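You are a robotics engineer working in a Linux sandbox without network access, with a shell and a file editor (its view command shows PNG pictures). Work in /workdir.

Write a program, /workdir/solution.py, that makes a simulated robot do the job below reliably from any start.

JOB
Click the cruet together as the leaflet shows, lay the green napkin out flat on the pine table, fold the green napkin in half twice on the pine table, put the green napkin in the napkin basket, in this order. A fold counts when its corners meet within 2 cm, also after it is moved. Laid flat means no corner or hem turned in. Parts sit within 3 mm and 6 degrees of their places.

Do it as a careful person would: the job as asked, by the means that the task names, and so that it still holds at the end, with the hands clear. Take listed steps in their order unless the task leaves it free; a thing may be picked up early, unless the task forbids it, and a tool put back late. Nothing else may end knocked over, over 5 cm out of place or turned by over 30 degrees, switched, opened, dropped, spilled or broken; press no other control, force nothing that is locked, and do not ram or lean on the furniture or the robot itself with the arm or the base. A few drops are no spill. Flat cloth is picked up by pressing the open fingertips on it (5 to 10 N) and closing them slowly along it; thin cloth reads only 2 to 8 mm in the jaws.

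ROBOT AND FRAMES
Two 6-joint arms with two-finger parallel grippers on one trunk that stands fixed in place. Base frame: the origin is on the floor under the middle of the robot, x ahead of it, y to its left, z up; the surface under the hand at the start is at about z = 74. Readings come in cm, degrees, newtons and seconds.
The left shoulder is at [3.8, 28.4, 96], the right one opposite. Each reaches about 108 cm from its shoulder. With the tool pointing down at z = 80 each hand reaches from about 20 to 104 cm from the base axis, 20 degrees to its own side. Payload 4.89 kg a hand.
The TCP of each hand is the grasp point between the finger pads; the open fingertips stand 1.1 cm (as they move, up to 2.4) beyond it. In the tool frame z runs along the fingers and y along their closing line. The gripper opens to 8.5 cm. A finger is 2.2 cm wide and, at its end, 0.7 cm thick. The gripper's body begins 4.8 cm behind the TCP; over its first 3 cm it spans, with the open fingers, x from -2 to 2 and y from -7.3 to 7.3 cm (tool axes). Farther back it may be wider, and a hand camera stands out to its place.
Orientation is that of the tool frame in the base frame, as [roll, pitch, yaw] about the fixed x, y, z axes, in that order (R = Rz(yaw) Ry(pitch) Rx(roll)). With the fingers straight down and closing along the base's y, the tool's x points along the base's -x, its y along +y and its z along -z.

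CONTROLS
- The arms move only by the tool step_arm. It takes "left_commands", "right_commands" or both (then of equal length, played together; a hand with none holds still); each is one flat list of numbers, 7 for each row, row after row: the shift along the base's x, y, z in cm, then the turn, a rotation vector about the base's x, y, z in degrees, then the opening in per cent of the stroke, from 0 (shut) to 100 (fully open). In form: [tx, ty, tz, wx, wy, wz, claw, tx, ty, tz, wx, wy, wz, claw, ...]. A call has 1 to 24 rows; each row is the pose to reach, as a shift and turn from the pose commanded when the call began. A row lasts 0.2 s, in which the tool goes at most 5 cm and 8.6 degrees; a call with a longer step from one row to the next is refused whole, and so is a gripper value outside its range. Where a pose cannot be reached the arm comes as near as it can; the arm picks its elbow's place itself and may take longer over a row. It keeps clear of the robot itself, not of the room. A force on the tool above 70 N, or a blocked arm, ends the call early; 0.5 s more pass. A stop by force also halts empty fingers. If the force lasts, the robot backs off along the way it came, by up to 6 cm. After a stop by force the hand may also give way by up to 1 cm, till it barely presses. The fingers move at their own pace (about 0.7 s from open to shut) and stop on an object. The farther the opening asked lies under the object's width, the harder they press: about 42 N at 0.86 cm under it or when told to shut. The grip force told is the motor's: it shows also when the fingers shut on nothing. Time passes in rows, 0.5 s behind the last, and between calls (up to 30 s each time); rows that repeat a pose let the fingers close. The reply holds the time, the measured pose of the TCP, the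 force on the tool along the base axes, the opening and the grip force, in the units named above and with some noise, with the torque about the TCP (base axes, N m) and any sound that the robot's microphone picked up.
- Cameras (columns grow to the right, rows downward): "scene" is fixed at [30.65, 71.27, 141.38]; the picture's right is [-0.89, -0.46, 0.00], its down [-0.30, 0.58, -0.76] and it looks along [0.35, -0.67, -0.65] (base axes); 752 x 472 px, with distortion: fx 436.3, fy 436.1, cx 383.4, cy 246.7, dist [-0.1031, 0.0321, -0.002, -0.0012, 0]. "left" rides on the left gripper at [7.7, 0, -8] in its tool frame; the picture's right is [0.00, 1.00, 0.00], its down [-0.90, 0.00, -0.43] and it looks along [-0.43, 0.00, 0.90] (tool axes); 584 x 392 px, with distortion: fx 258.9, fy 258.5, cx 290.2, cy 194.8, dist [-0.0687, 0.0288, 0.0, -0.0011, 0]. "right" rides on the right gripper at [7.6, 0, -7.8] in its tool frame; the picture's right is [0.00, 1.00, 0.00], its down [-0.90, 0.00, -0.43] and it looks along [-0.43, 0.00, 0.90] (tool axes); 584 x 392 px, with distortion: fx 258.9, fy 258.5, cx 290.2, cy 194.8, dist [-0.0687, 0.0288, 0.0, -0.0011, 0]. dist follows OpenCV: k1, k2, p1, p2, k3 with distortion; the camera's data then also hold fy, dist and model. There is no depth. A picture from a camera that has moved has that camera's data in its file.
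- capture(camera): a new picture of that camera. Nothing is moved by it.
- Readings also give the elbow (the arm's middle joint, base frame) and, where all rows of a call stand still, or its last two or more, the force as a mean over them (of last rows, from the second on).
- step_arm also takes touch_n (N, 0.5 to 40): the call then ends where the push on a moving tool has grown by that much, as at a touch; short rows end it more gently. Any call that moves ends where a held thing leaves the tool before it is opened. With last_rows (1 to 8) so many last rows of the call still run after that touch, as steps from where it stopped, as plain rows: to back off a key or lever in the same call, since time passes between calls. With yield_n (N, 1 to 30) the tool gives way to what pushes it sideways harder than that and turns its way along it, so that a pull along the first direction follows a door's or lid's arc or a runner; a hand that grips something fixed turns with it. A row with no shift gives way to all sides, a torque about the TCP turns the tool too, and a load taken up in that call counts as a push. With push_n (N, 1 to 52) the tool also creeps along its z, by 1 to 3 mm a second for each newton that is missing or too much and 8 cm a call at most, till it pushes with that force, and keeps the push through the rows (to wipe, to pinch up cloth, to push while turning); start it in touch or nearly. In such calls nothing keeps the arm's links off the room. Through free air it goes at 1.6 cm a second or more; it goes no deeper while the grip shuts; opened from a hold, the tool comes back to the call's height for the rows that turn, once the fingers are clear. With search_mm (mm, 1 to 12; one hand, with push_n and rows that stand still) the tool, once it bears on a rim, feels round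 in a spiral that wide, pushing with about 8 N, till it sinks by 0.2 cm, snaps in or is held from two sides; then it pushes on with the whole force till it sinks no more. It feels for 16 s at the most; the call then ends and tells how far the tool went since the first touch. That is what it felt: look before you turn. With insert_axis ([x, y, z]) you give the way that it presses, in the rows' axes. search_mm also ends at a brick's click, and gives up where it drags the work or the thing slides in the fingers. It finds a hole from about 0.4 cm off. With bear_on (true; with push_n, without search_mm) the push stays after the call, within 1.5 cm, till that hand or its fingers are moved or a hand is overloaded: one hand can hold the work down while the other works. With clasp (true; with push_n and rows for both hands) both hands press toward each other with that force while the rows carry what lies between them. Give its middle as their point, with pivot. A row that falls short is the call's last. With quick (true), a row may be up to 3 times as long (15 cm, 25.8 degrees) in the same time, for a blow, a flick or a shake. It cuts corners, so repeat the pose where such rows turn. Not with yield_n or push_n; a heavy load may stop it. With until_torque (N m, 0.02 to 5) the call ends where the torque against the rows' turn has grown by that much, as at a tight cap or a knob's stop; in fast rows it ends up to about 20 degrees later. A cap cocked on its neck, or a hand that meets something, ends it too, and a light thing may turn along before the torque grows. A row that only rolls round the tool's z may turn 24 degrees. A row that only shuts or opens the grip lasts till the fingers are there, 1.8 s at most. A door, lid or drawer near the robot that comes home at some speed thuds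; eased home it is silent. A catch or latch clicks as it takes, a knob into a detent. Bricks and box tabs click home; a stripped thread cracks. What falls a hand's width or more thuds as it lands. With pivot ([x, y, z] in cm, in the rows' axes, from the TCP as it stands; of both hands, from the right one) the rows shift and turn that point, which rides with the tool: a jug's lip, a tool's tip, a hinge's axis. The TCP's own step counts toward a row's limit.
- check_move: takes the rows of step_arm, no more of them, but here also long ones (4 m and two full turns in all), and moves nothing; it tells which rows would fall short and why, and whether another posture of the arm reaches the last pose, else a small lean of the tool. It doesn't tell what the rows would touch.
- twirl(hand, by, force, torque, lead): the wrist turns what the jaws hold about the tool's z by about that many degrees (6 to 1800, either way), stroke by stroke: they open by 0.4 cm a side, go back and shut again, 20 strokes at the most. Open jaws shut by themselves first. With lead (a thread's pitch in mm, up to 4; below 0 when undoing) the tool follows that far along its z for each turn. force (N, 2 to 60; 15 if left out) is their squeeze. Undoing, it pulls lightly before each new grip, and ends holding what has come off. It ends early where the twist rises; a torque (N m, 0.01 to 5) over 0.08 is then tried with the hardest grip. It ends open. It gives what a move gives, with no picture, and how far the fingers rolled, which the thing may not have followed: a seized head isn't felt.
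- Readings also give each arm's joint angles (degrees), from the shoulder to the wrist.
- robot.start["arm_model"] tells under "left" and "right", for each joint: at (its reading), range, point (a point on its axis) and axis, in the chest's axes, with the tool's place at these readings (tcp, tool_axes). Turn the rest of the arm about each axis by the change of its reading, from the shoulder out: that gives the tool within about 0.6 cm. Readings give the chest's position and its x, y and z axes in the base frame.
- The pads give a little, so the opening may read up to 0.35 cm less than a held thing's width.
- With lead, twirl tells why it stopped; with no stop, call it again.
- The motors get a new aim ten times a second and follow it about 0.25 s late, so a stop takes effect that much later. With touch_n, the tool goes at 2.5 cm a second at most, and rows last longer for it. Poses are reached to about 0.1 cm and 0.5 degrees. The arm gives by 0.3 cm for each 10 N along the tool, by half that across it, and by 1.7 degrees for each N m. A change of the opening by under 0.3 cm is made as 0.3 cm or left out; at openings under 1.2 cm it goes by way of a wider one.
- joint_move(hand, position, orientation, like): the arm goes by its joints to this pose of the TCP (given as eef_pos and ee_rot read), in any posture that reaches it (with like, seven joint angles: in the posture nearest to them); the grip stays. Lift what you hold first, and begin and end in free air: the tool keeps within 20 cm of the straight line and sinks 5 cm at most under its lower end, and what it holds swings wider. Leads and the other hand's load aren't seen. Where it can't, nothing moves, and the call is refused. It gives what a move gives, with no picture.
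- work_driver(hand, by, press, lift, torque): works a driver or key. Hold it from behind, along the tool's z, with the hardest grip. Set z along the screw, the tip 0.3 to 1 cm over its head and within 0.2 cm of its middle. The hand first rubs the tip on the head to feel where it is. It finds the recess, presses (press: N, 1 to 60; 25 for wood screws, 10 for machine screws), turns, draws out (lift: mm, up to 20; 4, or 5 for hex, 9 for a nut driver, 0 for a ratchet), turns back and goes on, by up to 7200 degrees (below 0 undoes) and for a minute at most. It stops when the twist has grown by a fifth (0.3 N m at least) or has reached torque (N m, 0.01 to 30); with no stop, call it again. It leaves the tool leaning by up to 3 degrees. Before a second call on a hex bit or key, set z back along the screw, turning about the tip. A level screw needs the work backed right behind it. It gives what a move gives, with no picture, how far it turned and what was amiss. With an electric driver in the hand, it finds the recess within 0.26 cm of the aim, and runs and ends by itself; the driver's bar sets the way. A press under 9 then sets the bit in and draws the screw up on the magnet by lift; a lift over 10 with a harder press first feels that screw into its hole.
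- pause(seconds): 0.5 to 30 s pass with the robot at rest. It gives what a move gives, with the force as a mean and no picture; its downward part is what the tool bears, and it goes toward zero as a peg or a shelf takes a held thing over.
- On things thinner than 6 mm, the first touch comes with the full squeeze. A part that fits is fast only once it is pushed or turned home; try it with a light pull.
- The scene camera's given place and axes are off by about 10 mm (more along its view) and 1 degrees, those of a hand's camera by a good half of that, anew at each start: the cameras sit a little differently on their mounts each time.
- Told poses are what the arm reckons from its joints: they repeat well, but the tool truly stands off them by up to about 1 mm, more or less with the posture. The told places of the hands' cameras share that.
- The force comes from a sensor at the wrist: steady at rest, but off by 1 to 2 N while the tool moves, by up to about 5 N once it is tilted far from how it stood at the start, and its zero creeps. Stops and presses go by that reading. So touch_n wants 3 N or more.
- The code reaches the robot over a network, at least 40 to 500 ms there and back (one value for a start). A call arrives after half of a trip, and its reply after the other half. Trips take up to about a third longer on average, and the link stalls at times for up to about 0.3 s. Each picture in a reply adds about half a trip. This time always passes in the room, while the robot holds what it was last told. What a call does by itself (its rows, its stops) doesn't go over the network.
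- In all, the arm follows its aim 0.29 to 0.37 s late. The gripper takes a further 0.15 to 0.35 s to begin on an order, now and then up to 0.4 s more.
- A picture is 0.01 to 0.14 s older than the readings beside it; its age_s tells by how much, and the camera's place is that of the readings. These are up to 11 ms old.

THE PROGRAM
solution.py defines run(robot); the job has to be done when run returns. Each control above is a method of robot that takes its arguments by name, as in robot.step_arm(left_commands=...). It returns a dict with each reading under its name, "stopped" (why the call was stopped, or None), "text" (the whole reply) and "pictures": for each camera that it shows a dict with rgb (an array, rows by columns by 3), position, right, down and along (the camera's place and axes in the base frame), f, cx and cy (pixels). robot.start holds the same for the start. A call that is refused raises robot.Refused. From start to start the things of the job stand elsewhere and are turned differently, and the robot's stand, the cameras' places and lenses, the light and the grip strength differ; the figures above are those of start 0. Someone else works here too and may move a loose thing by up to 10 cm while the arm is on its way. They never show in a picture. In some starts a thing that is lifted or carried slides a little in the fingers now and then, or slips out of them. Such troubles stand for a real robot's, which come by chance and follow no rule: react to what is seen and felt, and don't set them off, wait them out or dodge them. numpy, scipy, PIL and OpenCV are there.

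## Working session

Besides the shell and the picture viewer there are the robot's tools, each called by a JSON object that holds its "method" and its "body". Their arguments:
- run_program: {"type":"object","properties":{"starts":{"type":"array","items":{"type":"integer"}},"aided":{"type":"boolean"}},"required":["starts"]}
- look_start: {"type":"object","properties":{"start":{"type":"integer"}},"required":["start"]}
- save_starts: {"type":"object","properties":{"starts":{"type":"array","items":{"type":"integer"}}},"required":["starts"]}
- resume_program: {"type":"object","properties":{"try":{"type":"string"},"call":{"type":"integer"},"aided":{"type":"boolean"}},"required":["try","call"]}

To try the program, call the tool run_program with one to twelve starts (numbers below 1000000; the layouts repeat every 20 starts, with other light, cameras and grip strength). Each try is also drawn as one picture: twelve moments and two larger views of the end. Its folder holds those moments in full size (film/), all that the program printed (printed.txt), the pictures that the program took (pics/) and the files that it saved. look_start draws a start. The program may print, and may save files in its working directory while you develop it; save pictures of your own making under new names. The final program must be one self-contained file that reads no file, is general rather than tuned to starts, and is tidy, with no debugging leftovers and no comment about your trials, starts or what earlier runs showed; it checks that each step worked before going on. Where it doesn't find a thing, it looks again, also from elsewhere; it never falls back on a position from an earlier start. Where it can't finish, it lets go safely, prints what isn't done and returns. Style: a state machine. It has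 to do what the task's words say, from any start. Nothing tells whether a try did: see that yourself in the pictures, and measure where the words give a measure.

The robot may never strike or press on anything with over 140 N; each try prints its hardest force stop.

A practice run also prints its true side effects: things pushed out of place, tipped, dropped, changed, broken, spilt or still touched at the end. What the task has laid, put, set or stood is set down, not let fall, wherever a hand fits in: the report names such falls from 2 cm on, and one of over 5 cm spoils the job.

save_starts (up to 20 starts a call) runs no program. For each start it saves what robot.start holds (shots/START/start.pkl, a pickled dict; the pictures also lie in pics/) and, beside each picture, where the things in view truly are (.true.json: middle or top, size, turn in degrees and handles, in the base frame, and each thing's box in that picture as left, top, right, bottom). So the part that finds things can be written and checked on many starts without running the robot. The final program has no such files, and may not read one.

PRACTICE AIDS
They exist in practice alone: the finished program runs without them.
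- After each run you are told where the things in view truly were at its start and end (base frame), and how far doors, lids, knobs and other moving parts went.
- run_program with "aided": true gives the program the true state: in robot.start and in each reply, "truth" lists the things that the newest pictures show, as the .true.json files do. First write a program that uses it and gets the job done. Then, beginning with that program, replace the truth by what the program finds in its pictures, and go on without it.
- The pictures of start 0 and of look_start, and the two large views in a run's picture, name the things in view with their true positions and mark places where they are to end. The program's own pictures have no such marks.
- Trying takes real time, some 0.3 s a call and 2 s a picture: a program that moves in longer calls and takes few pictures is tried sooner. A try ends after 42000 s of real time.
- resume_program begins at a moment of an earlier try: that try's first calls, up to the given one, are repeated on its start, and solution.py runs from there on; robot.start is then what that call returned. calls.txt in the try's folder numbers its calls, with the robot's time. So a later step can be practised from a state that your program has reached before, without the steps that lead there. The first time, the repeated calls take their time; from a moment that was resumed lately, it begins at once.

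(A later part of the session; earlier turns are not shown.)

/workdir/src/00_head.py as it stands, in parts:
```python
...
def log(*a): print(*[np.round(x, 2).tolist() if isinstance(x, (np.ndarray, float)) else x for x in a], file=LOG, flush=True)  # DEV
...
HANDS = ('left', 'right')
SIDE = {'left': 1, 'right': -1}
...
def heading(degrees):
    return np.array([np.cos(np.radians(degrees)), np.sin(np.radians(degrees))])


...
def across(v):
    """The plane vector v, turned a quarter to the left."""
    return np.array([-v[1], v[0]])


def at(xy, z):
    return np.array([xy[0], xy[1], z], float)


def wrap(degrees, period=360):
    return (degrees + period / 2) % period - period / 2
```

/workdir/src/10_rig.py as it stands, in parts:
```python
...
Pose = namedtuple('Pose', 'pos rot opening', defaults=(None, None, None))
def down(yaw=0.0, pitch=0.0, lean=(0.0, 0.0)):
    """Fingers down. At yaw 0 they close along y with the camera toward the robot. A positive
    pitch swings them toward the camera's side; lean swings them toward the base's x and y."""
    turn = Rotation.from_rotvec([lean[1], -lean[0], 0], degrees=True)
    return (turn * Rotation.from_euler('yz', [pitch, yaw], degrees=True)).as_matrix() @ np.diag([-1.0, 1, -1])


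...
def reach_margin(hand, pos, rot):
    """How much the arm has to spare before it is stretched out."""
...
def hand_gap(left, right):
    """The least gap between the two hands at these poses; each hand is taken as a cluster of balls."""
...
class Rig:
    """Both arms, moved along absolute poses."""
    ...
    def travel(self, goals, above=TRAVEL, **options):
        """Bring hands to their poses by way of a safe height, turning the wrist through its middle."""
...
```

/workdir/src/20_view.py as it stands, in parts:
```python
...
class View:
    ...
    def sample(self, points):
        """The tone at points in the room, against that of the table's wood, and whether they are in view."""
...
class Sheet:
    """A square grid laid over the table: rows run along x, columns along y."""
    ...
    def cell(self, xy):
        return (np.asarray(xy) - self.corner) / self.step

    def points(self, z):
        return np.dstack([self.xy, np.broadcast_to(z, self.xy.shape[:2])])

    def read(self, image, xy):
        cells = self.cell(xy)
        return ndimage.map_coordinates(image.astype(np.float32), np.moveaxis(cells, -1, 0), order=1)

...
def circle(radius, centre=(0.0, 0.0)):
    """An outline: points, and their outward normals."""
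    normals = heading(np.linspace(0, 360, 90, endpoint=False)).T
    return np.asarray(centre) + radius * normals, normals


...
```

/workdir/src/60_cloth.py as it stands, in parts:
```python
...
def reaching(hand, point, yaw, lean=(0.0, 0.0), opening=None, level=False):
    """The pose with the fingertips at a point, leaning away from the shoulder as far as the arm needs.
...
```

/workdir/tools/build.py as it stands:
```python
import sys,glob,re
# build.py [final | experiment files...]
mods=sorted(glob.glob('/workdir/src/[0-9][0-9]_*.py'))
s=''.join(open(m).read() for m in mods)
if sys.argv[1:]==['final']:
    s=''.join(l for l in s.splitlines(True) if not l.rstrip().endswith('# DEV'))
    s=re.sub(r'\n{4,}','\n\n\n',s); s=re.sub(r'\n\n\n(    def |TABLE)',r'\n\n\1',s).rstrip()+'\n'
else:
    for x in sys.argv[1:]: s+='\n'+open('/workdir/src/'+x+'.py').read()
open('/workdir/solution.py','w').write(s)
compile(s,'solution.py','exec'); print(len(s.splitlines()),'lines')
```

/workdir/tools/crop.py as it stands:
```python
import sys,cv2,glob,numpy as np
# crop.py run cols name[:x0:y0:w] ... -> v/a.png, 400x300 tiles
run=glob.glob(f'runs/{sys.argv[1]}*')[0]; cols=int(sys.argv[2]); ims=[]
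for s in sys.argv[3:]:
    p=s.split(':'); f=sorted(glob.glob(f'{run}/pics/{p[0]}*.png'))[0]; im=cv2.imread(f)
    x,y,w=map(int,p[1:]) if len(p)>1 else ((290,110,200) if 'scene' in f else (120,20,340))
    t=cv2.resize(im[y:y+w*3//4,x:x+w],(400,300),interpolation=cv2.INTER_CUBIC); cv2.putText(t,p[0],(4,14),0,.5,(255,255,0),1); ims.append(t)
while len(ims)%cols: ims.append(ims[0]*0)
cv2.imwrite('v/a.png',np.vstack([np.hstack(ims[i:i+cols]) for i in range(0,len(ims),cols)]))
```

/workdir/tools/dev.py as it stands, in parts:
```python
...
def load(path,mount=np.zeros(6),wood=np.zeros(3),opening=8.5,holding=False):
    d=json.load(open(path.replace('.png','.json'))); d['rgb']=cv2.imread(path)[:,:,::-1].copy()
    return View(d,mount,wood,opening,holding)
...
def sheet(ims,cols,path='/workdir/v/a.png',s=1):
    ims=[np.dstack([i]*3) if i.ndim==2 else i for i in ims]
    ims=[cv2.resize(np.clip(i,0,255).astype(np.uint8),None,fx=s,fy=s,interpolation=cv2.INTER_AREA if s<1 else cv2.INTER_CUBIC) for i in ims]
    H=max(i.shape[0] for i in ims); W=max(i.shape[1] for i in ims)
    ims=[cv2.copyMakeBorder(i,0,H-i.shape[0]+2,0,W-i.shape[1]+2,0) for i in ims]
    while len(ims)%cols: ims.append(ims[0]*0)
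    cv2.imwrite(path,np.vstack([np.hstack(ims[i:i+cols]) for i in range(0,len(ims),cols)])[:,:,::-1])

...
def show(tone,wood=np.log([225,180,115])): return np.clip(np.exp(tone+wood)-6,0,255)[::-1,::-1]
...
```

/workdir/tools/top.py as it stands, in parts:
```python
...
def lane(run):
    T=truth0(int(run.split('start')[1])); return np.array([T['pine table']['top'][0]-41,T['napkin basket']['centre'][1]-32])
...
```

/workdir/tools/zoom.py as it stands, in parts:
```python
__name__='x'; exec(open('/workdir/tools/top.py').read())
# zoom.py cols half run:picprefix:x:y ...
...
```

View /workdir/v/a.png

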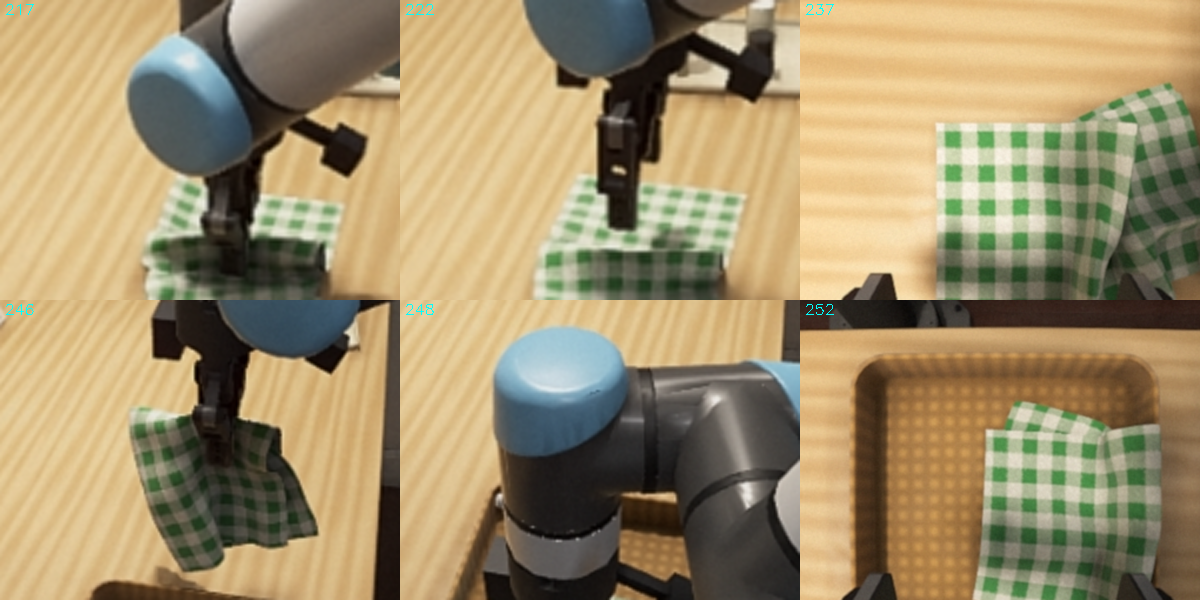

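```bash
cd /workdir
cat tools/top.py; cat src/20_view.py; grep -h "NAP lay" runs/015_start*/log.txt | cut -c1-150 | head -40
```

```text
# top.py run cols first last [hand]: orthophotos of the napkin lane
exec(open('/workdir/tools/dev.py').read())
def lane(run):
    T=truth0(int(run.split('start')[1])); return np.array([T['pine table']['top'][0]-41,T['napkin basket']['centre'][1]-32])
def cv(run,h):
    m,w=pickle.load(open(f'/workdir/runs/{run}/cal.pkl','rb')); fs=sorted(glob.glob(f'/workdir/runs/{run}/pics/*_{h}.png'))
    return fs,lambda f:load(f,m[h],w[h])
if __name__=='__main__':
    ims=[]
    for run in sys.argv[2].split(','):
        fs,ld=cv(run,'left'); fs=fs[9:]
        for f in fs:
            sh=Sheet(lane(run)+[19,0],21,.14); t,seen=ld(f).sample(sh.points(74.2)); im=np.ascontiguousarray(show(t).astype(np.uint8)); cv2.putText(im,run[-3:]+' '+f[-12:-4],(3,12),0,.45,(0,0,255),1); ims.append(im)
    sheet(ims,int(sys.argv[1]))
# ---------------------------------------------------------------- cameras

CAMERA_PLACE = np.array([7.7, 0.0, -7.9])
CAMERA_AXIS = np.array([-0.43, 0.0, 0.903])


def camera_pose(target, distance, yaw=0.0, pitch=25.5):
    """The pose at which a hand's camera faces the target; at the default pitch it looks straight down."""
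    rot = down(yaw, pitch)
    return Pose(np.asarray(target, float) - rot @ (distance * CAMERA_AXIS + CAMERA_PLACE), rot)


class View:
    """A picture with its camera, corrected by the error of its mount (shift and turn in camera axes)."""

    def __init__(self, picture, mount, wood, opening, holding=False):
        self.rgb = np.ascontiguousarray(picture['rgb'])
        self.tone = np.log(self.rgb + np.float32(6)) - np.float32(wood)
        self.matrix = np.array([[picture['f'], 0, picture['cx']],
                                [0, picture.get('fy', picture['f']), picture['cy']], [0, 0, 1.0]])
        self.dist = np.array(picture.get('dist', np.zeros(5)), float)
        self.told = np.array(picture['position'], float), np.array([picture[k] for k in ('right', 'down', 'along')]).T
        self.remount(mount)
        self.clear = self._past_fingers(opening, holding)

    def remount(self, mount):
        origin, axes = self.told
        self.origin = origin + axes @ mount[:3]
        self.axes = axes @ Rotation.from_rotvec(mount[3:], degrees=True).as_matrix()

    def project(self, points):
        local = (np.asarray(points, float) - self.origin) @ self.axes
        depth = np.maximum(local[..., 2], 1e-3)
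        x, y = np.clip(local[..., 0] / depth, -2, 2), np.clip(local[..., 1] / depth, -2, 2)
        k1, k2, p1, p2, k3 = self.dist
        r = x * x + y * y
        scale = 1 + r * (k1 + r * (k2 + r * k3))
        bent = np.stack([x * scale + 2 * p1 * x * y + p2 * (r + 2 * x * x),
                         y * scale + p1 * (r + 2 * y * y) + 2 * p2 * x * y], -1)
        return bent * np.diag(self.matrix)[:2] + self.matrix[:2, 2]

    def local_rays(self, pixels):
        flat = cv2.undistortPoints(np.asarray(pixels, float).reshape(-1, 1, 2), self.matrix, self.dist)[:, 0]
        rays = np.column_stack([flat, np.ones(len(flat))])
        return rays / np.linalg.norm(rays, axis=1, keepdims=True)

    def on_plane(self, pixels, z):
        rays = self.local_rays(pixels) @ self.axes.T
        return self.origin + rays * ((z - self.origin[2]) / rays[:, 2])[:, None]



    def _past_fingers(self, opening, holding):
        """The pixels that the hand itself leaves free."""
        to_camera = np.array([[0, 1, 0], [-CAMERA_AXIS[2], 0, CAMERA_AXIS[0]], CAMERA_AXIS])
        end, half = tip(opening), opening / 2
        blocks = [[(2.2, -4.8, -4.5, 4.5), (3.0, -6.0, -4.5, 4.5)]]
        for side in (1, -1):
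            inner = -0.3 if holding else half - 0.25
            pad = [(1.35, end + 0.2, inner, half + 1.1), (1.35, end - 4.0, inner, half + 1.8)]
            link = [(1.6, end - 3.0, half - 0.3, half + 2.4), (2.2, -5.0, 0.5, 7.5)]
            blocks += [[(x, z, side * a, side * b) for x, z, a, b in block] for block in (pad, link)]
        clear = np.ones(self.rgb.shape[:2], np.uint8)
        for block in blocks:
            corners = np.array([(s * x, y, z) for x, z, *ys in block for y in ys for s in (1, -1)])
            pixels = self.project(self.told[0] + (corners - CAMERA_PLACE) @ (self.told[1] @ to_camera).T)
            cv2.fillConvexPoly(clear, cv2.convexHull(np.round(pixels).astype(np.int32)), 0)
        return clear

    def sample(self, points):
        """The tone at points in the room, against that of the table's wood, and whether they are in view."""
        pixels = self.project(points).astype(np.float32)
        grid = pixels.reshape(-1, pixels.shape[-2], 2)
        tone = cv2.remap(self.tone, grid, None, cv2.INTER_LINEAR, borderMode=cv2.BORDER_REPLICATE)
        seen = cv2.remap(self.clear, grid, None, cv2.INTER_NEAREST)
        return tone.reshape(np.shape(points)), seen.reshape(np.shape(points)[:-1]) > 0


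class Sheet:
    """A square grid laid over the table: rows run along x, columns along y."""

    def __init__(self, centre, half, step):
        self.step = step
        count = 2 * int(round(half / step)) + 1
        self.corner = np.asarray(centre, float)[:2] - count // 2 * step
        self.xy = self.place(np.indices((count, count)).transpose(1, 2, 0))

    def place(self, cells):
        return self.corner + np.asarray(cells) * self.step

    def cell(self, xy):
        return (np.asarray(xy) - self.corner) / self.step

    def points(self, z):
        return np.dstack([self.xy, np.broadcast_to(z, self.xy.shape[:2])])

    def read(self, image, xy):
        cells = self.cell(xy)
        return ndimage.map_coordinates(image.astype(np.float32), np.moveaxis(cells, -1, 0), order=1)

    def peak(self, score):
        cell = np.unravel_index(np.argmax(score), score.shape)
        return self.place(cell), float(score[cell])


def blur(image, sigma):
    return cv2.GaussianBlur(np.asarray(image, np.float32), (0, 0), sigma)


def circle(radius, centre=(0.0, 0.0)):
    """An outline: points, and their outward normals."""
    normals = heading(np.linspace(0, 360, 90, endpoint=False)).T
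    return np.asarray(centre) + radius * normals, normals


def rectangle(length, width, yaw):
    points, normals = [], []
    for quarter in range(4):
        normal = heading(yaw + 90 * quarter)
        out, along = (width, length) if quarter % 2 else (length, width)
        for offset in np.arange(1.5 - along / 2, along / 2 - 1.4, 0.2):
            points.append(normal * out / 2 + offset * across(normal))
            normals.append(normal)
    return np.array(points), np.array(normals)


class Edges:
    """The edges that pictures show at one height. With a tint, only those count at which the
    tone changes that way from the outside of an outline to its inside."""

    def __init__(self, views, sheet, z, tint=None, faint=0.2):
        self.sheet, self.order = sheet, 2 if tint is None else 1
        self.field, self.weight = np.zeros(sheet.xy.shape, np.float32), np.zeros(sheet.xy.shape[:2], np.float32)
        for view in views:
            tone, seen = view.sample(sheet.points(z))
            tone = blur(tone if tint is None else tone @ np.float32(tint), max(0.8, 0.05 / sheet.step))
            gx, gy = np.gradient(tone, sheet.step, axis=(0, 1))
            if tint is None:
                power = (gx * gx + gy * gy).mean(2) + faint ** 2
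                field = np.dstack([(gx * gx - gy * gy).mean(2) / power, 2 * (gx * gy).mean(2) / power])
            else:
                field = -np.dstack([gx, gy]) / np.sqrt(gx * gx + gy * gy + faint ** 2)[..., None]
            self.field += field * seen[..., None]
            self.weight += seen

    def match(self, *outlines):
        """For each cell, how well the edges follow the outlines placed there, from -1 to 1."""
        points, normals = (np.vstack(part) for part in zip(*outlines))
        reach = int(np.abs(points).max() / self.sheet.step) + 2
        cells = points / self.sheet.step + reach
        angle = self.order * np.arctan2(normals[:, 1], normals[:, 0])
        low, rest = np.floor(cells).astype(int), cells % 1

        def gather(image, values):
            kernel = np.zeros((2 * reach + 1,) * 2, np.float32)
            for corner in np.ndindex(2, 2):
                np.add.at(kernel, tuple((low + corner).T), values * np.abs(1 - rest - corner).prod(1))
            return cv2.filter2D(image, -1, kernel / len(points), borderType=cv2.BORDER_CONSTANT)

        total = gather(self.field[..., 0], np.cos(angle)) + gather(self.field[..., 1], np.sin(angle))
        return total / np.maximum(gather(self.weight, 1.0) + 0.15, 0.7)
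NAP lay0 [[27.6, 8.0, 0.1], [33.7, -8.4, 0.1], [6.0, -18.8, 0.1], [6.1, 7.2, 0.1]] top 3.2 open 0.75 {}
NAP lay1 [[5.6, 14.8, 0.1], [34.4, 11.5, 0.1], [35.2, -14.4, 0.1], [6.0, -14.6, 0.1]] top 1.7 open 0.98 {}
NAP lay2 [[3.1, -12.2, 0.1], [6.7, 17.0, 0.1], [35.7, 13.0, 0.3], [32.4, -15.6, 0.1]] top 1.0 open 1.0 {}
NAP lay3 [[5.3, -14.6, 0.1], [6.1, 15.0, 0.1], [35.4, 13.7, 0.1], [34.6, -12.6, 0.1]] top 1.9 open 0.97 {}
NAP lay0 [[30.0, 4.1, 1.7], [18.0, -7.2, 0.1], [7.2, -10.5, 1.4], [4.6, 10.8, 0.3]] top 3.9 open 0.55 {}
NAP lay1 [[37.2, -13.0, 0.1], [9.0, -13.2, 0.2], [8.8, 15.8, 0.1], [34.8, 13.0, 0.1]] top 2.0 open 0.89 {}
NAP lay2 [[32.4, 13.4, 0.1], [36.0, -13.2, 0.1], [8.0, -14.2, 0.3], [10.4, 14.8, 1.0]] top 2.4 open 0.88 {}
NAP lay3 [[29.0, 13.2, 0.1], [32.2, -15.0, 0.1], [9.5, -12.5, 0.4], [14.0, 16.6, 0.8]] top 2.2 open 0.8 {}
NAP lay0 [[31.3, 10.6, 0.1], [39.0, -1.7, 0.1], [26.4, -3.3, 0.8], [19.0, 3.9, 1.6]] top 4.4 open 0.31 {}
NAP lay0 [[30.4, 3.1, 0.1], [20.2, -10.0, 0.1], [7.9, -9.4, 1.7], [3.0, 9.8, 0.1]] top 3.9 open 0.61 {}
NAP lay1 [[35.5, -13.0, 0.1], [7.4, -12.3, 1.6], [8.2, 16.0, 0.1], [35.6, 15.2, 0.3]] top 1.6 open 0.98 {}
NAP lay2 [[29.9, -12.8, 0.1], [7.1, -12.8, 1.6], [8.4, 15.8, 0.1], [35.3, 13.2, 0.1]] top 2.2 open 0.91 {}
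NAP lay3 [[37.4, -12.3, 1.4], [11.4, -13.3, 0.1], [7.2, 8.2, 0.1], [34.7, 12.8, 0.1]] top 3.2 open 0.79 {}
```

```bash
cd /workdir && for s in 0 3 4 5 8 9 14 15; do echo "== $s"; grep -h "NAP lay" runs/016_start$s/log.txt | cut -c1-130; done; python3 tools/top.py 5 015_start3,015_start4,015_start9 && python3 -c "
import cv2; print(cv2.imread('/workdir/v/a.png').shape)"
```

```text
== 0
NAP lay0.0 [[25.2, 9.3, 3.6], [19.5, -8.0, 0.1], [5.6, -13.2, 0.1], [6.1, 11.5, 0.1]] top 3.6 open 0.58 {}
NAP lay1.0 [[27.3, 17.8, 0.1], [28.3, -11.6, 0.5], [3.3, -12.5, 0.1], [3.6, 13.2, 0.1]] top 3.2 open 0.88 {}
NAP lay2.0 [[36.3, 14.5, 0.1], [36.2, -14.0, 0.1], [7.7, -14.5, 0.2], [13.4, 11.7, 0.1]] top 1.7 open 0.96 {}
== 3
NAP lay0.0 [[28.8, 11.0, 0.1], [32.0, -6.3, 0.1], [3.8, -14.6, 0.1], [4.3, 10.6, 0.1]] top 3.1 open 0.68 {}
NAP lay1.0 [[10.0, 13.3, 0.1], [37.7, 12.8, 0.3], [36.3, -16.4, 0.1], [11.1, -16.2, 0.1]] top 2.6 open 0.89 {}
NAP lay1.1 [[9.7, 12.2, 0.1], [39.1, 11.5, 0.2], [40.4, -16.2, 0.1], [12.6, -17.3, 0.1]] top 1.0 open 0.92 {}
NAP lay1.2 [[11.0, 12.0, 0.1], [40.0, 13.2, 0.2], [40.4, -15.7, 0.1], [11.9, -17.0, 0.1]] top 1.0 open 0.93 {}
NAP lay2.0 [[7.7, 14.2, 0.1], [36.7, 14.3, 0.1], [37.0, -14.6, 0.1], [8.4, -15.2, 0.1]] top 1.1 open 0.96 {}
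NAP lay2.1 [[9.5, 14.8, 0.1], [37.3, 14.8, 0.1], [37.8, -12.1, 0.1], [8.6, -14.6, 0.1]] top 1.4 open 0.9 {}
NAP lay2.2 [[9.1, 18.0, 0.1], [37.3, 17.0, 0.1], [37.0, -10.2, 0.1], [7.9, -11.2, 0.1]] top 1.2 open 0.92 {}
NAP lay3.0 [[9.6, -14.6, 0.1], [14.3, 14.6, 0.1], [36.9, 13.7, 1.1], [34.2, -10.4, 0.1]] top 1.9 open 0.84 {}
== 4
NAP lay0.0 [[23.5, 1.9, 0.1], [36.8, 4.3, 0.1], [17.5, 4.2, 0.1], [0.5, 5.3, 0.1]] top 3.9 open 0.48 {}
== 5
NAP lay0.0 [[28.8, 14.0, 0.1], [25.4, -3.7, 0.1], [6.2, -12.8, 0.1], [5.5, 12.7, 0.1]] top 3.4 open 0.68 {}
NAP lay1.0 [[28.1, 12.2, 0.1], [26.7, -13.6, 1.5], [11.4, -10.9, 0.1], [0.3, 11.6, 0.1]] top 2.5 open 0.74 {}
NAP lay2.0 [[36.5, -13.8, 0.1], [7.9, -12.3, 1.5], [12.5, 14.3, 0.1], [34.8, 13.8, 0.1]] top 2.2 open 0.9 {}
NAP lay3.0 [[36.5, -14.8, 0.1], [7.8, -10.6, 1.4], [12.1, 17.6, 0.3], [39.4, 14.3, 0.6]] top 1.7 open 0.96 {}
NAP lay3.1 [[28.9, -10.2, 0.1], [9.9, -12.8, 1.0], [11.1, 10.0, 0.1], [27.0, 13.4, 0.1]] top 7.4 open 0.49 {}
== 8
NAP lay0.0 [[30.3, 12.5, 0.1], [23.7, -6.5, 0.1], [6.4, -13.0, 0.1], [5.4, 12.1, 0.1]] top 3.4 open 0.65 {}
NAP lay1.0 [[28.0, 13.7, 1.0], [23.6, -6.4, 0.1], [5.8, -12.9, 0.1], [4.1, 13.7, 0.1]] top 2.8 open 0.68 {}
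== 9
NAP lay0.0 [[30.0, 6.5, 0.6], [26.5, -7.4, 0.1], [9.5, -13.6, 0.1], [6.5, 9.2, 0.1]] top 4.1 open 0.53 {}
== 14
NAP lay0.0 [[25.2, 6.4, 0.1], [29.9, -4.1, 2.0], [23.8, 7.0, 0.1], [0.6, 5.2, 0.1]] top 3.7 open 0.36 {}
NAP lay1.0 [[32.9, -13.1, 0.1], [22.2, -20.5, 0.1], [12.7, -2.2, 0.2], [37.4, 11.3, 0.1]] top 2.9 open 0.64 {}
NAP lay2.0 [[32.6, -13.0, 0.1], [22.5, -23.1, 0.2], [13.6, -0.7, 1.3], [37.6, 11.7, 0.1]] top 2.6 open 0.68 {}
NAP lay3.0 [[32.6, -12.9, 0.1], [22.5, -23.0, 0.1], [14.0, 0.4, 0.7], [37.2, 11.7, 0.1]] top 2.7 open 0.66 {}
== 15
NAP lay0.0 [[28.3, 10.6, 0.2], [31.2, -7.1, 0.1], [13.2, -2.4, 1.3], [4.2, 10.0, 0.1]] top 3.1 open 0.6 {}
NAP lay1.0 [[37.4, -13.0, 0.6], [14.5, -13.2, 0.1], [8.2, 12.5, 0.3], [36.9, 13.4, 0.1]] top 2.5 open 0.88 {}
NAP lay2.0 [[16.8, -18.8, 0.1], [1.6, -8.6, 0.1], [14.6, -13.8, 0.2], [34.9, -15.8, 0.1]] top 4.7 open 0.37 {}
(909, 1515, 3)
```

View /workdir/v/a.png

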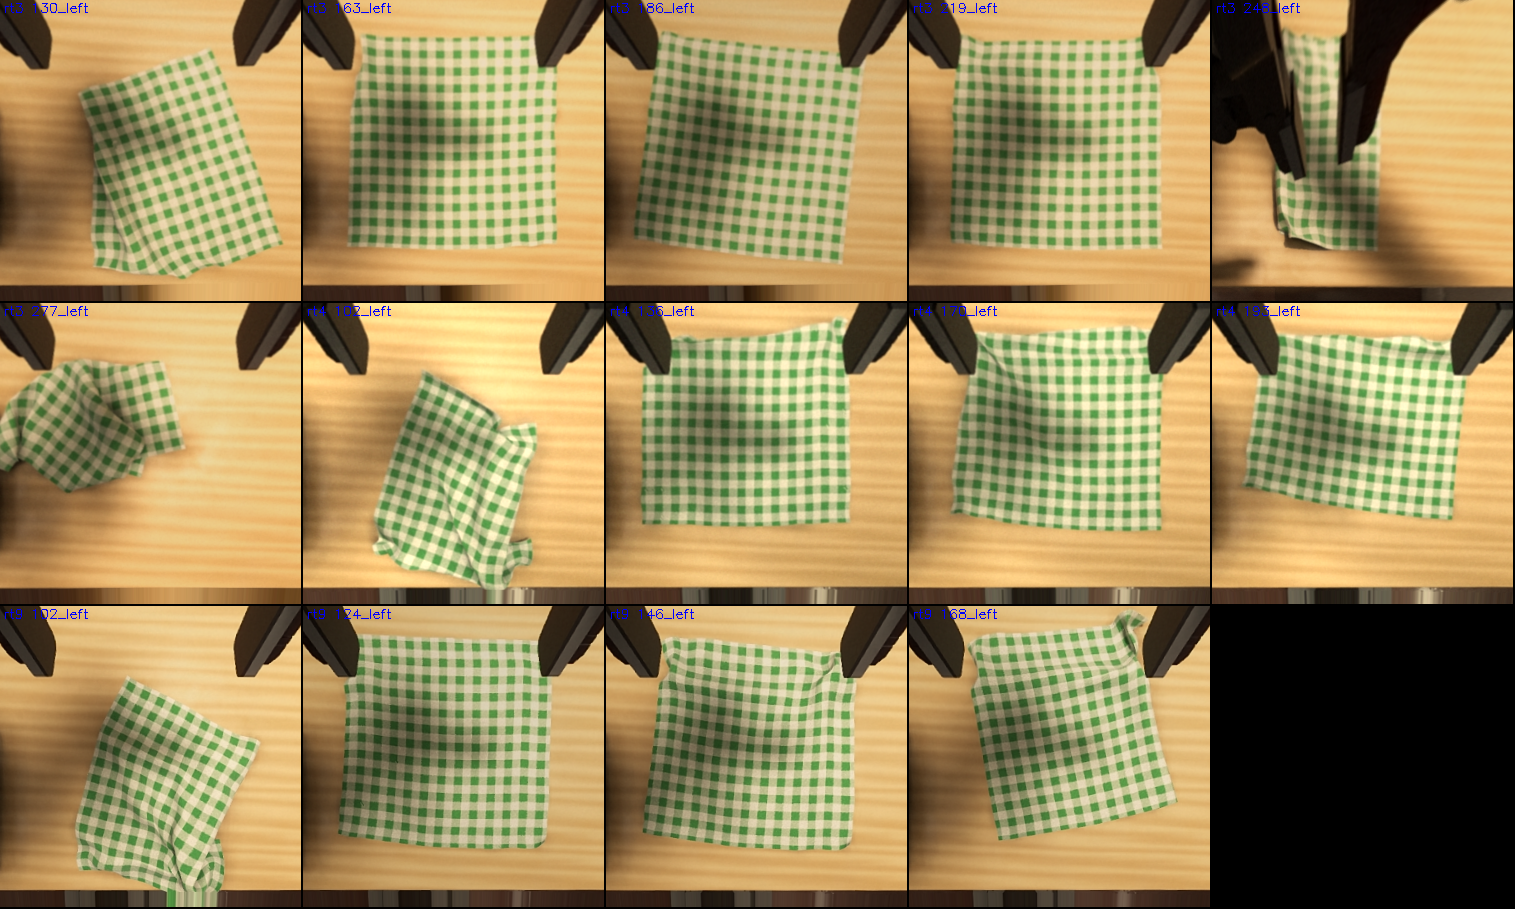

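```bash
cd /workdir && cat tools/dev.py && cat > tools/clothset.py <<'E'
# pairs of calibrated views of the napkin with truth, from the runs' logs
exec(open('/workdir/tools/top.py').read().split("if __name__")[0])
import re,ast
def cases(run):
    m,w=pickle.load(open(f'/workdir/runs/{run}/cal.pkl','rb')); out=[]; pics=[]
    fs={h:sorted(glob.glob(f'/workdir/runs/{run}/pics/*_{h}.png'))[1:] for h in HANDS}; k={h:0 for h in HANDS}
    for l in open(f'/workdir/runs/{run}/log.txt'):
        if l.startswith('   pic'):
            h=l.split()[2]
            if h in HANDS and k[h]<len(fs[h]): pics.append((h,fs[h][k[h]])); k[h]+=1
        elif l.startswith('NAP') and pics:
            c=np.array(ast.literal_eval(l[l.index('[['):l.index(']]')+2])); op=float(l.split('open')[1].split()[0])
            out.append(dict(run=run,tag=l.split()[1],views=[(f,m[h],w[h]) for h,f in pics],c=c+[*lane(run),74],open=op,o=lane(run))); pics=[]
        elif l.startswith('#'): pics=[]
    return out
def vs(case): return [load(*v) for v in case['views']]
E
python3 - <<'E'
exec(open('/workdir/tools/clothset.py').read())
ims=[]
C=[c for s in (0,3,4,5,8,9,14,15) for c in cases(f'016_start{s}')]
print(len(C))
sel=[c for c in C if c['tag']=='start'][:2]+[c for c in C if c['tag']=='lay0.0']+[c for c in C if c['tag']=='lay1.0'][:5]
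for c in sel:
    sh=Sheet(c['o']+[19,0],21,.14); V=vs(c); t,seen=V[0].sample(sh.points(74.2)); t2,s2=V[1].sample(sh.points(74.2)); t=np.where((seen&((sh.xy[...,1]>c['o'][1]-5)|~s2))[...,None],t,t2)
    im=np.ascontiguousarray(show(t).astype(np.uint8)); cv2.putText(im,c['run'][-3:]+' '+c['tag'],(3,12),0,.45,(0,0,255),1)
    for i,p in enumerate(c['c']):
        q=(im.shape[0]-1-sh.cell(p[:2]))[::-1].round().astype(int); cv2.circle(im,tuple(q),3,(0,0,255),-1); cv2.putText(im,str(i+1),tuple(q+4),0,.45,(255,0,0),1)
    ims.append(im)
sheet(ims,5)
E
```

```text
import sys,glob,json,os,types,pickle,numpy as np,cv2
_s=''.join(open(m).read() for m in sorted(glob.glob('/workdir/src/[0-9][0-9]_*.py'))).replace("open('log.txt', 'w')","__import__('sys').stdout if __import__('os').environ.get('V') else open('/dev/null','w')")
exec(compile(_s,'sol','exec'),globals())
def load(path,mount=np.zeros(6),wood=np.zeros(3),opening=8.5,holding=False):
    d=json.load(open(path.replace('.png','.json'))); d['rgb']=cv2.imread(path)[:,:,::-1].copy()
    return View(d,mount,wood,opening,holding)
def truth0(i):
    th={}
    for c in ('scene','left','right'):
        for t in json.load(open(f'/workdir/shots/{i%20}/pics/000_{c}.true.json'))['things']: th[t['name']]=t
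    return th
def sheet(ims,cols,path='/workdir/v/a.png',s=1):
    ims=[np.dstack([i]*3) if i.ndim==2 else i for i in ims]
    ims=[cv2.resize(np.clip(i,0,255).astype(np.uint8),None,fx=s,fy=s,interpolation=cv2.INTER_AREA if s<1 else cv2.INTER_CUBIC) for i in ims]
    H=max(i.shape[0] for i in ims); W=max(i.shape[1] for i in ims)
    ims=[cv2.copyMakeBorder(i,0,H-i.shape[0]+2,0,W-i.shape[1]+2,0) for i in ims]
    while len(ims)%cols: ims.append(ims[0]*0)
    cv2.imwrite(path,np.vstack([np.hstack(ims[i:i+cols]) for i in range(0,len(ims),cols)])[:,:,::-1])

np.set_printoptions(precision=2,suppress=True,linewidth=200)
def show(tone,wood=np.log([225,180,115])): return np.clip(np.exp(tone+wood)-6,0,255)[::-1,::-1]
def heat(m,lo=0,hi=1): return cv2.applyColorMap(np.clip((np.asarray(m,float)[::-1,::-1]-lo)/(hi-lo)*255,0,255).astype(np.uint8),cv2.COLORMAP_VIRIDIS)[:,:,::-1]
def views(run,h):
    m,w=pickle.load(open('/workdir/v/cal.pkl','rb'))[run,h]
    return [load(f,m,w) for f in sorted(glob.glob(f'/workdir/runs/{run}/pics/*_{h}.png'))]
RUNS=[(f'012_start{i}',i) for i in (3,21,22,24,25,26,27,38)]
36
```

View /workdir/v/a.png

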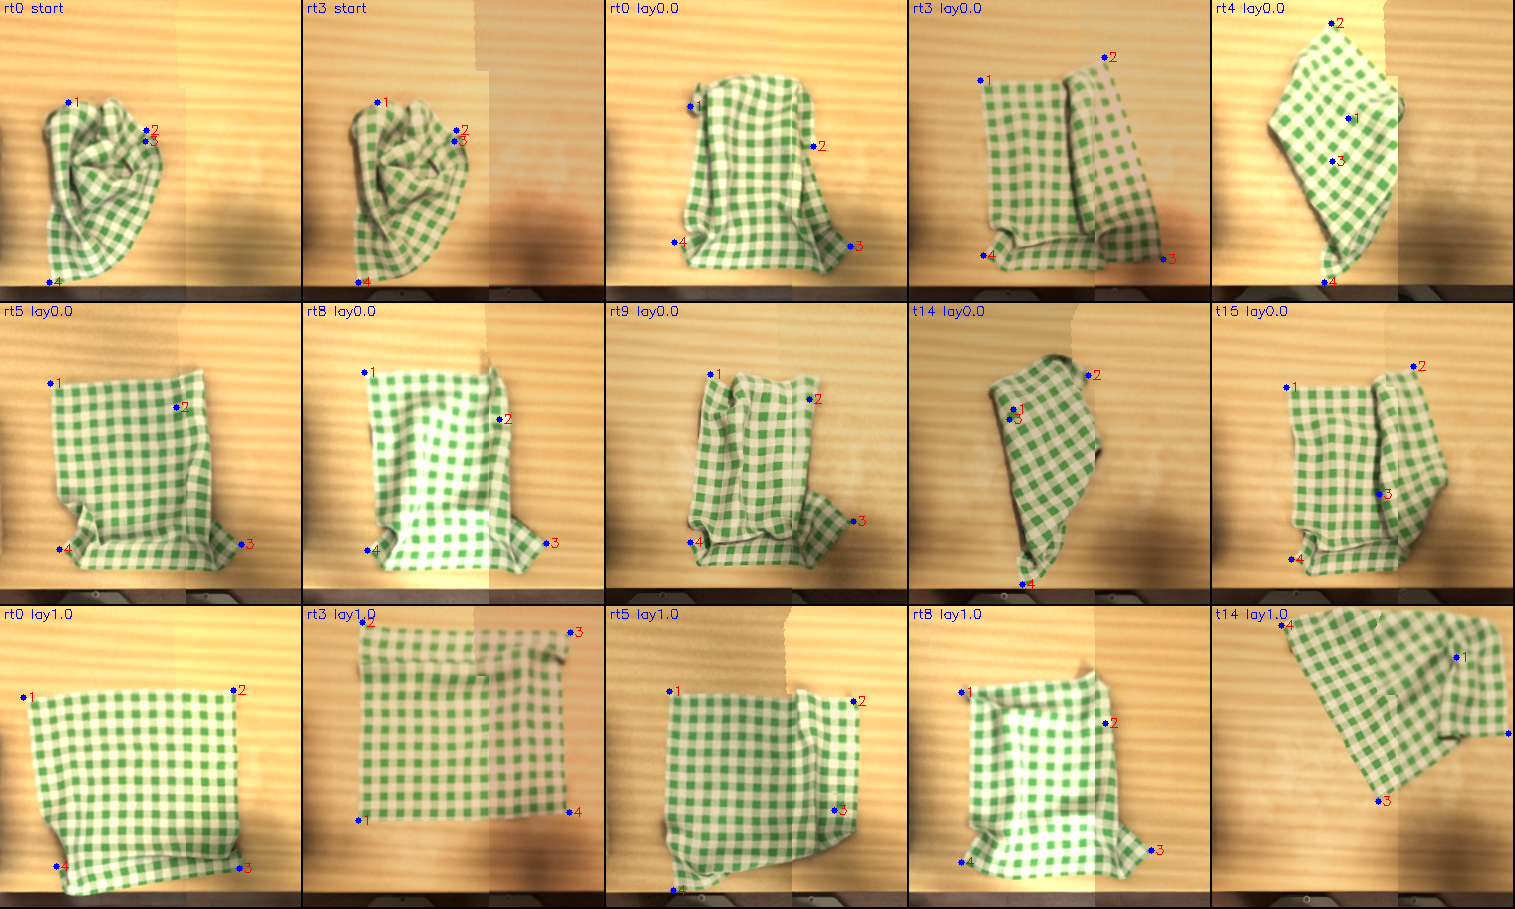

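```bash
cd /workdir && grep -h -i "near the other" runs/01[56]*/log.txt runs/01[56]*/printed.txt | cut -c1-330 | head -3; cat > src/x15.py <<'E'
@guarded
def run(robot):
    import pickle
    r=Rig(robot); r.travel({h:Pose(np.array([60,25.*SIDE[h],100]),down(),4.5) for h in HANDS}); rng=np.random.default_rng(int(abs(robot.start['left_eef_pos'][0])*100)); out=[]
    for k in range(110):
        c=np.array([rng.uniform(48,70),rng.uniform(-28,18)]); an=rng.uniform(-10,190); sp=rng.uniform(12,24); le=rng.choice([0,10,20]); u=heading(an)
        side=across(u)*np.sign(across(u)[1]); ps={}
        for h in HANDS:
            yaw=wrap(an-90); ps[h]=reaching(h,at(c+SIDE[h]*u*sp/2,96),yaw,lean=-SIDE[h]*side*le,opening=4.5,level=True); ps[h]=ps[h]._replace(pos=ps[h].pos-[0,0,21])
        cmd={}
        for h in HANDS:
            b=r.aim[h]; t=Rotation.from_matrix(ps[h].rot@b.rot.T).as_rotvec(degrees=True); d=ps[h].pos-b.pos
            cmd[h+'_commands']=[float(x) for x in [*(d+[0,10*SIDE[h],12]),*t,50,*d,*t,50]]
        o=robot.check_move(**cmd); g=hand_gap(*ps.values())
        log(k,c,an,sp,le,g,[round(reach_margin(h,ps[h].pos,ps[h].rot),1) for h in HANDS],o['text'][:400].replace('\n',' | '),list(o) if k==0 else ''); out.append((c,an,sp,le,{h:tuple(p) for h,p in ps.items()},o['text']))
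    pickle.dump(out,open('chk.pkl','wb'))
E
python3 tools/build.py xb xr x15
```

```text
#91 t=165.0 l [54.71, -2.51, 76.59] F[-0.9, 0.1, 4.8] w0.22 g29.7 r [56.79, -9.71, 81.82] F[-0.2, -0.3, -0.2] w3.46 g0.1  stopped in row 4 (left hand): the arm was blocked (arm near the other arm); 
#123 t=229.3 l [53.5, -3.28, 76.81] F[-0.5, -0.2, 1.1] w1.96 g0.1 r [70.74, 6.48, 76.7] F[0.4, 0.1, -0.1] w1.96 g0.0  stopped in row 3 (left hand): the arm was blocked (arm near the other arm); 
#136 t=244.8 l [54.06, -1.94, 79.18] F[-0.4, -0.3, 0.5] w1.32 g0.1 r [71.33, 7.4, 77.18] F[0.4, -0.3, 0.3] w1.32 g0.0  stopped in row 2 (left hand): the arm was blocked (arm near the other arm); 
1195 lines
```

{"method": "run_program", "body": {"starts": [3,5], "aided": true}}

```text
start 3: the program ran to its end; ended at 24 s after 111 calls; force stops 0; side effects: none; picture: runs/020_start3/film.png
truly, at the start (base frame, cm): cruet stand middle [53.6, -14.8, 75.5], turned 118.0 degrees; cruet salt pot middle [53.5, -38.4, 76.9], turned -83.0 degrees; cruet pepper pot middle [52.7, -31.6, 76.9], turned -83.0 degrees; pick holder middle [60.9, -37.4, 77.1], turned -83.0 degrees; cruet handle middle [60.1, -30.7, 80.4], turned -83.0 degrees; white cruet top middle [45.2, -32.5, 75.1], turned -83.0 degrees; black cruet top middle [46.0, -39.3, 75.1], turned -83.0 degrees; green napkin middle [52.0, 8.2, 75.6], its own corners [[62.2, 11.2, 75.0], [58.3, 0.2, 74.1], [56.8, 0.4, 77.2], [37.0, 13.9, 74.1]], 38% lying open; pine table top [77.5, -20.5, 74.0], turned -90.0 degrees; linen basket top [51.7, 32.5, 74.5], turned -90.0 degrees; cruet tray middle [53.1, -35.0, 75.7], turned -83.0 degrees; napkin basket middle [51.7, 32.5, 76.0], turned -90.0 degrees
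truly, at the end (base frame, cm): cruet stand middle [53.6, -14.8, 75.5], turned 118.0 degrees; cruet salt pot middle [53.5, -38.4, 76.9], turned -83.0 degrees; cruet pepper pot middle [52.7, -31.6, 76.9], turned -83.0 degrees; pick holder middle [60.9, -37.4, 77.1], turned -83.0 degrees; cruet handle middle [60.1, -30.7, 80.4], turned -83.0 degrees; white cruet top middle [45.2, -32.5, 75.1], turned -83.0 degrees; black cruet top middle [46.0, -39.3, 75.1], turned -83.0 degrees; green napkin middle [52.0, 8.2, 75.6], its own corners [[62.2, 11.2, 75.0], [58.3, 0.2, 74.1], [56.8, 0.4, 77.2], [37.0, 13.9, 74.1]], 38% lying open; pine table top [77.5, -20.5, 74.0], turned -90.0 degrees; linen basket top [51.7, 32.5, 74.5], turned -90.0 degrees; napkin basket middle [51.7, 32.5, 76.0], turned -90.0 degrees; cruet tray middle [53.1, -35.0, 75.7], turned -83.0 degrees

start 5: the program ran to its end; ended at 17 s after 111 calls; force stops 0; side effects: none; picture: runs/020_start5/film.png
truly, at the start (base frame, cm): cruet stand middle [51.5, -12.9, 75.5], turned 92.0 degrees; cruet salt pot middle [51.7, -37.5, 76.9], turned -83.0 degrees; cruet pepper pot middle [50.8, -30.8, 76.9], turned -83.0 degrees; pick holder middle [59.1, -36.5, 77.1], turned -83.0 degrees; cruet handle middle [58.3, -29.8, 80.4], turned -83.0 degrees; white cruet top middle [43.4, -31.7, 75.1], turned -83.0 degrees; black cruet top middle [44.3, -38.5, 75.1], turned -83.0 degrees; green napkin middle [52.0, 8.2, 75.6], its own corners [[62.2, 11.2, 75.0], [58.3, 0.2, 74.1], [56.8, 0.4, 77.2], [37.0, 13.9, 74.1]], 38% lying open; pine table top [77.5, -20.5, 74.0], turned -90.0 degrees; linen basket top [51.0, 31.4, 74.5], turned -88.0 degrees; cruet tray middle [51.3, -34.1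, 75.7], turned -83.0 degrees; napkin basket middle [51.0, 31.4, 76.0], turned -88.0 degrees
truly, at the end (base frame, cm): cruet stand middle [51.5, -12.9, 75.5], turned 92.0 degrees; cruet salt pot middle [51.7, -37.5, 76.9], turned -83.0 degrees; cruet pepper pot middle [50.8, -30.8, 76.9], turned -83.0 degrees; pick holder middle [59.1, -36.5, 77.1], turned -83.0 degrees; cruet handle middle [58.3, -29.8, 80.4], turned -83.0 degrees; white cruet top middle [43.4, -31.7, 75.1], turned -83.0 degrees; black cruet top middle [44.3, -38.5, 75.1], turned -83.0 degrees; green napkin middle [52.0, 8.2, 75.6], its own corners [[62.2, 11.2, 75.0], [58.3, 0.2, 74.1], [56.8, 0.4, 77.2], [37.0, 13.9, 74.1]], 38% lying open; pine table top [77.5, -20.5, 74.0], turned -90.0 degrees; linen basket top [51.0, 31.4, 74.5], turned -88.0 degrees; napkin basket middle [51.0, 31.4, 76.0], turned -88.0 degrees; cruet tray middle [51.3, -34.1, 75.7], turned -83.0 degrees
```

```bash
cd /workdir && sed -n 2,9p runs/020_start3/log.txt | cut -c1-520
```

```text
0 [59.86, 3.01] 106.74 20.19 10 7.62 [30.4, 30.2] every row is in reach ['stopped', 'text', 'every row is in reach', 'truth', 'pictures']
1 [64.07, -21.82] 12.01 16.43 10 3.98 [5.4, 39.9] every row is in reach 
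2 [58.53, 0.5] 87.18 16.77 0 3.97 [30.2, 30.3] every row is in reach 
3 [69.59, -7.89] 98.46 12.67 10 0.51 [12.5, 26.7] every row is in reach 
4 [53.65, -20.6] 86.31 23.6 10 10.98 [25.7, 40.2] every row is in reach 
5 [50.68, 13.86] 70.72 12.79 0 -0.01 [41.1, 27.0] every row is in reach 
6 [58.97, 2.37] 86.09 20.97 20 8.99 [39.5, 22.1] every row is in reach 
7 [58.26, 17.42] 33.72 23.47 20 11.37 [34.8, 27.0] every row is in reach 
```

```bash
cd /workdir && python3 - <<'E'
import pickle,numpy as np,collections
D=[x for s in (3,5) for x in pickle.load(open(f'runs/020_start{s}/chk.pkl','rb'))]
print(collections.Counter(x[-1][:60] for x in D).most_common(6))
bad=[x for x in D if 'every row' not in x[-1]]
for x in bad[:30]: print(np.round(x[0]),round(x[1]),round(x[2],1),x[3],x[-1][:170].replace('\n','|'))
print('ok, near-x lines:',sorted((round(x[1]),round(x[2]),int(x[3])) for x in D if 'every row' in x[-1] and abs(x[1]-90)>55))
E
```

```text
[('every row is in reach', 214), ('left hand would fall short: row 2 (row 2: the arm would meet', 5), ('right hand would fall short: row 2 (row 2: the arm would mee', 1)]
[70. -4.] 1 17.3 0 right hand would fall short: row 2 (row 2: the arm would meet the other arm; short by 0.7 cm and 0.0 degrees; another posture of the arm reaches the last pose)
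[68. -3.] 187 14.4 0 left hand would fall short: row 2 (row 2: the arm would meet the other arm; short by 3.2 cm and 0.0 degrees; another posture of the arm reaches the last pose)|right hand 
[69.  9.] 188 13.0 0 left hand would fall short: row 2 (row 2: the arm would meet the other arm; short by 2.1 cm and 0.0 degrees; another posture of the arm reaches the last pose)|right hand 
[ 65. -25.] 189 17.1 0 left hand would fall short: row 2 (row 2: the arm would meet the other arm; short by 7.0 cm and 0.0 degrees; no clear posture reaches the last pose from here; it does wit
[58. -8.] 175 14.9 0 left hand would fall short: row 2 (row 2: the arm would meet the other arm; short by 2.2 cm and 0.0 degrees; another posture of the arm reaches the last pose)|right hand 
[54. 17.] -4 13.5 0 left hand would fall short: row 2 (row 2: the arm would meet the other arm; short by 5.0 cm and 0.0 degrees; another posture of the arm reaches the last pose)|right hand 
ok, near-x lines: [(-8, 13, 10), (-8, 19, 10), (1, 22, 20), (4, 21, 0), (5, 18, 10), (5, 20, 10), (7, 19, 20), (8, 16, 10), (8, 21, 0), (9, 17, 10), (9, 19, 10), (9, 23, 10), (10, 23, 20), (11, 13, 10), (11, 20, 20), (12, 16, 10), (13, 21, 20), (13, 22, 10), (13, 23, 10), (14, 21, 0), (14, 21, 20), (17, 22, 0), (18, 19, 20), (19, 14, 0), (19, 18, 0), (24, 13, 0), (25, 23, 10), (30, 20, 0), (32, 18, 20), (34, 13, 0), (34, 23, 20), (145, 24, 0), (146, 13, 10), (149, 22, 0), (150, 20, 20), (151, 14, 20), (151, 14, 20), (151, 21, 0), (152, 20, 10), (153, 16, 0), (153, 18, 20), (154, 22, 0), (155, 21, 20), (156, 18, 20), (157, 21, 20), (157, 24, 10), (160, 13, 10), (160, 19, 0), (161, 15, 10), (161, 17, 10), (161, 18, 0), (161, 18, 10), (163, 22, 0), (164, 17, 10), (164, 18, 10), (165, 23, 0), (165, 23, 20), (166, 22, 10), (167, 20,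 20), (167, 24, 10), (168, 12, 20), (168, 13, 20), (172, 23, 0), (172, 23, 20), (176, 21, 0), (177, 17, 20), (178, 14, 20), (180, 17, 10), (180, 21, 20), (180, 22, 0), (180, 23, 0), (181, 21, 10), (184, 17, 20), (185, 19, 20), (187, 13, 10), (189, 21, 0), (190, 16, 20)]
```

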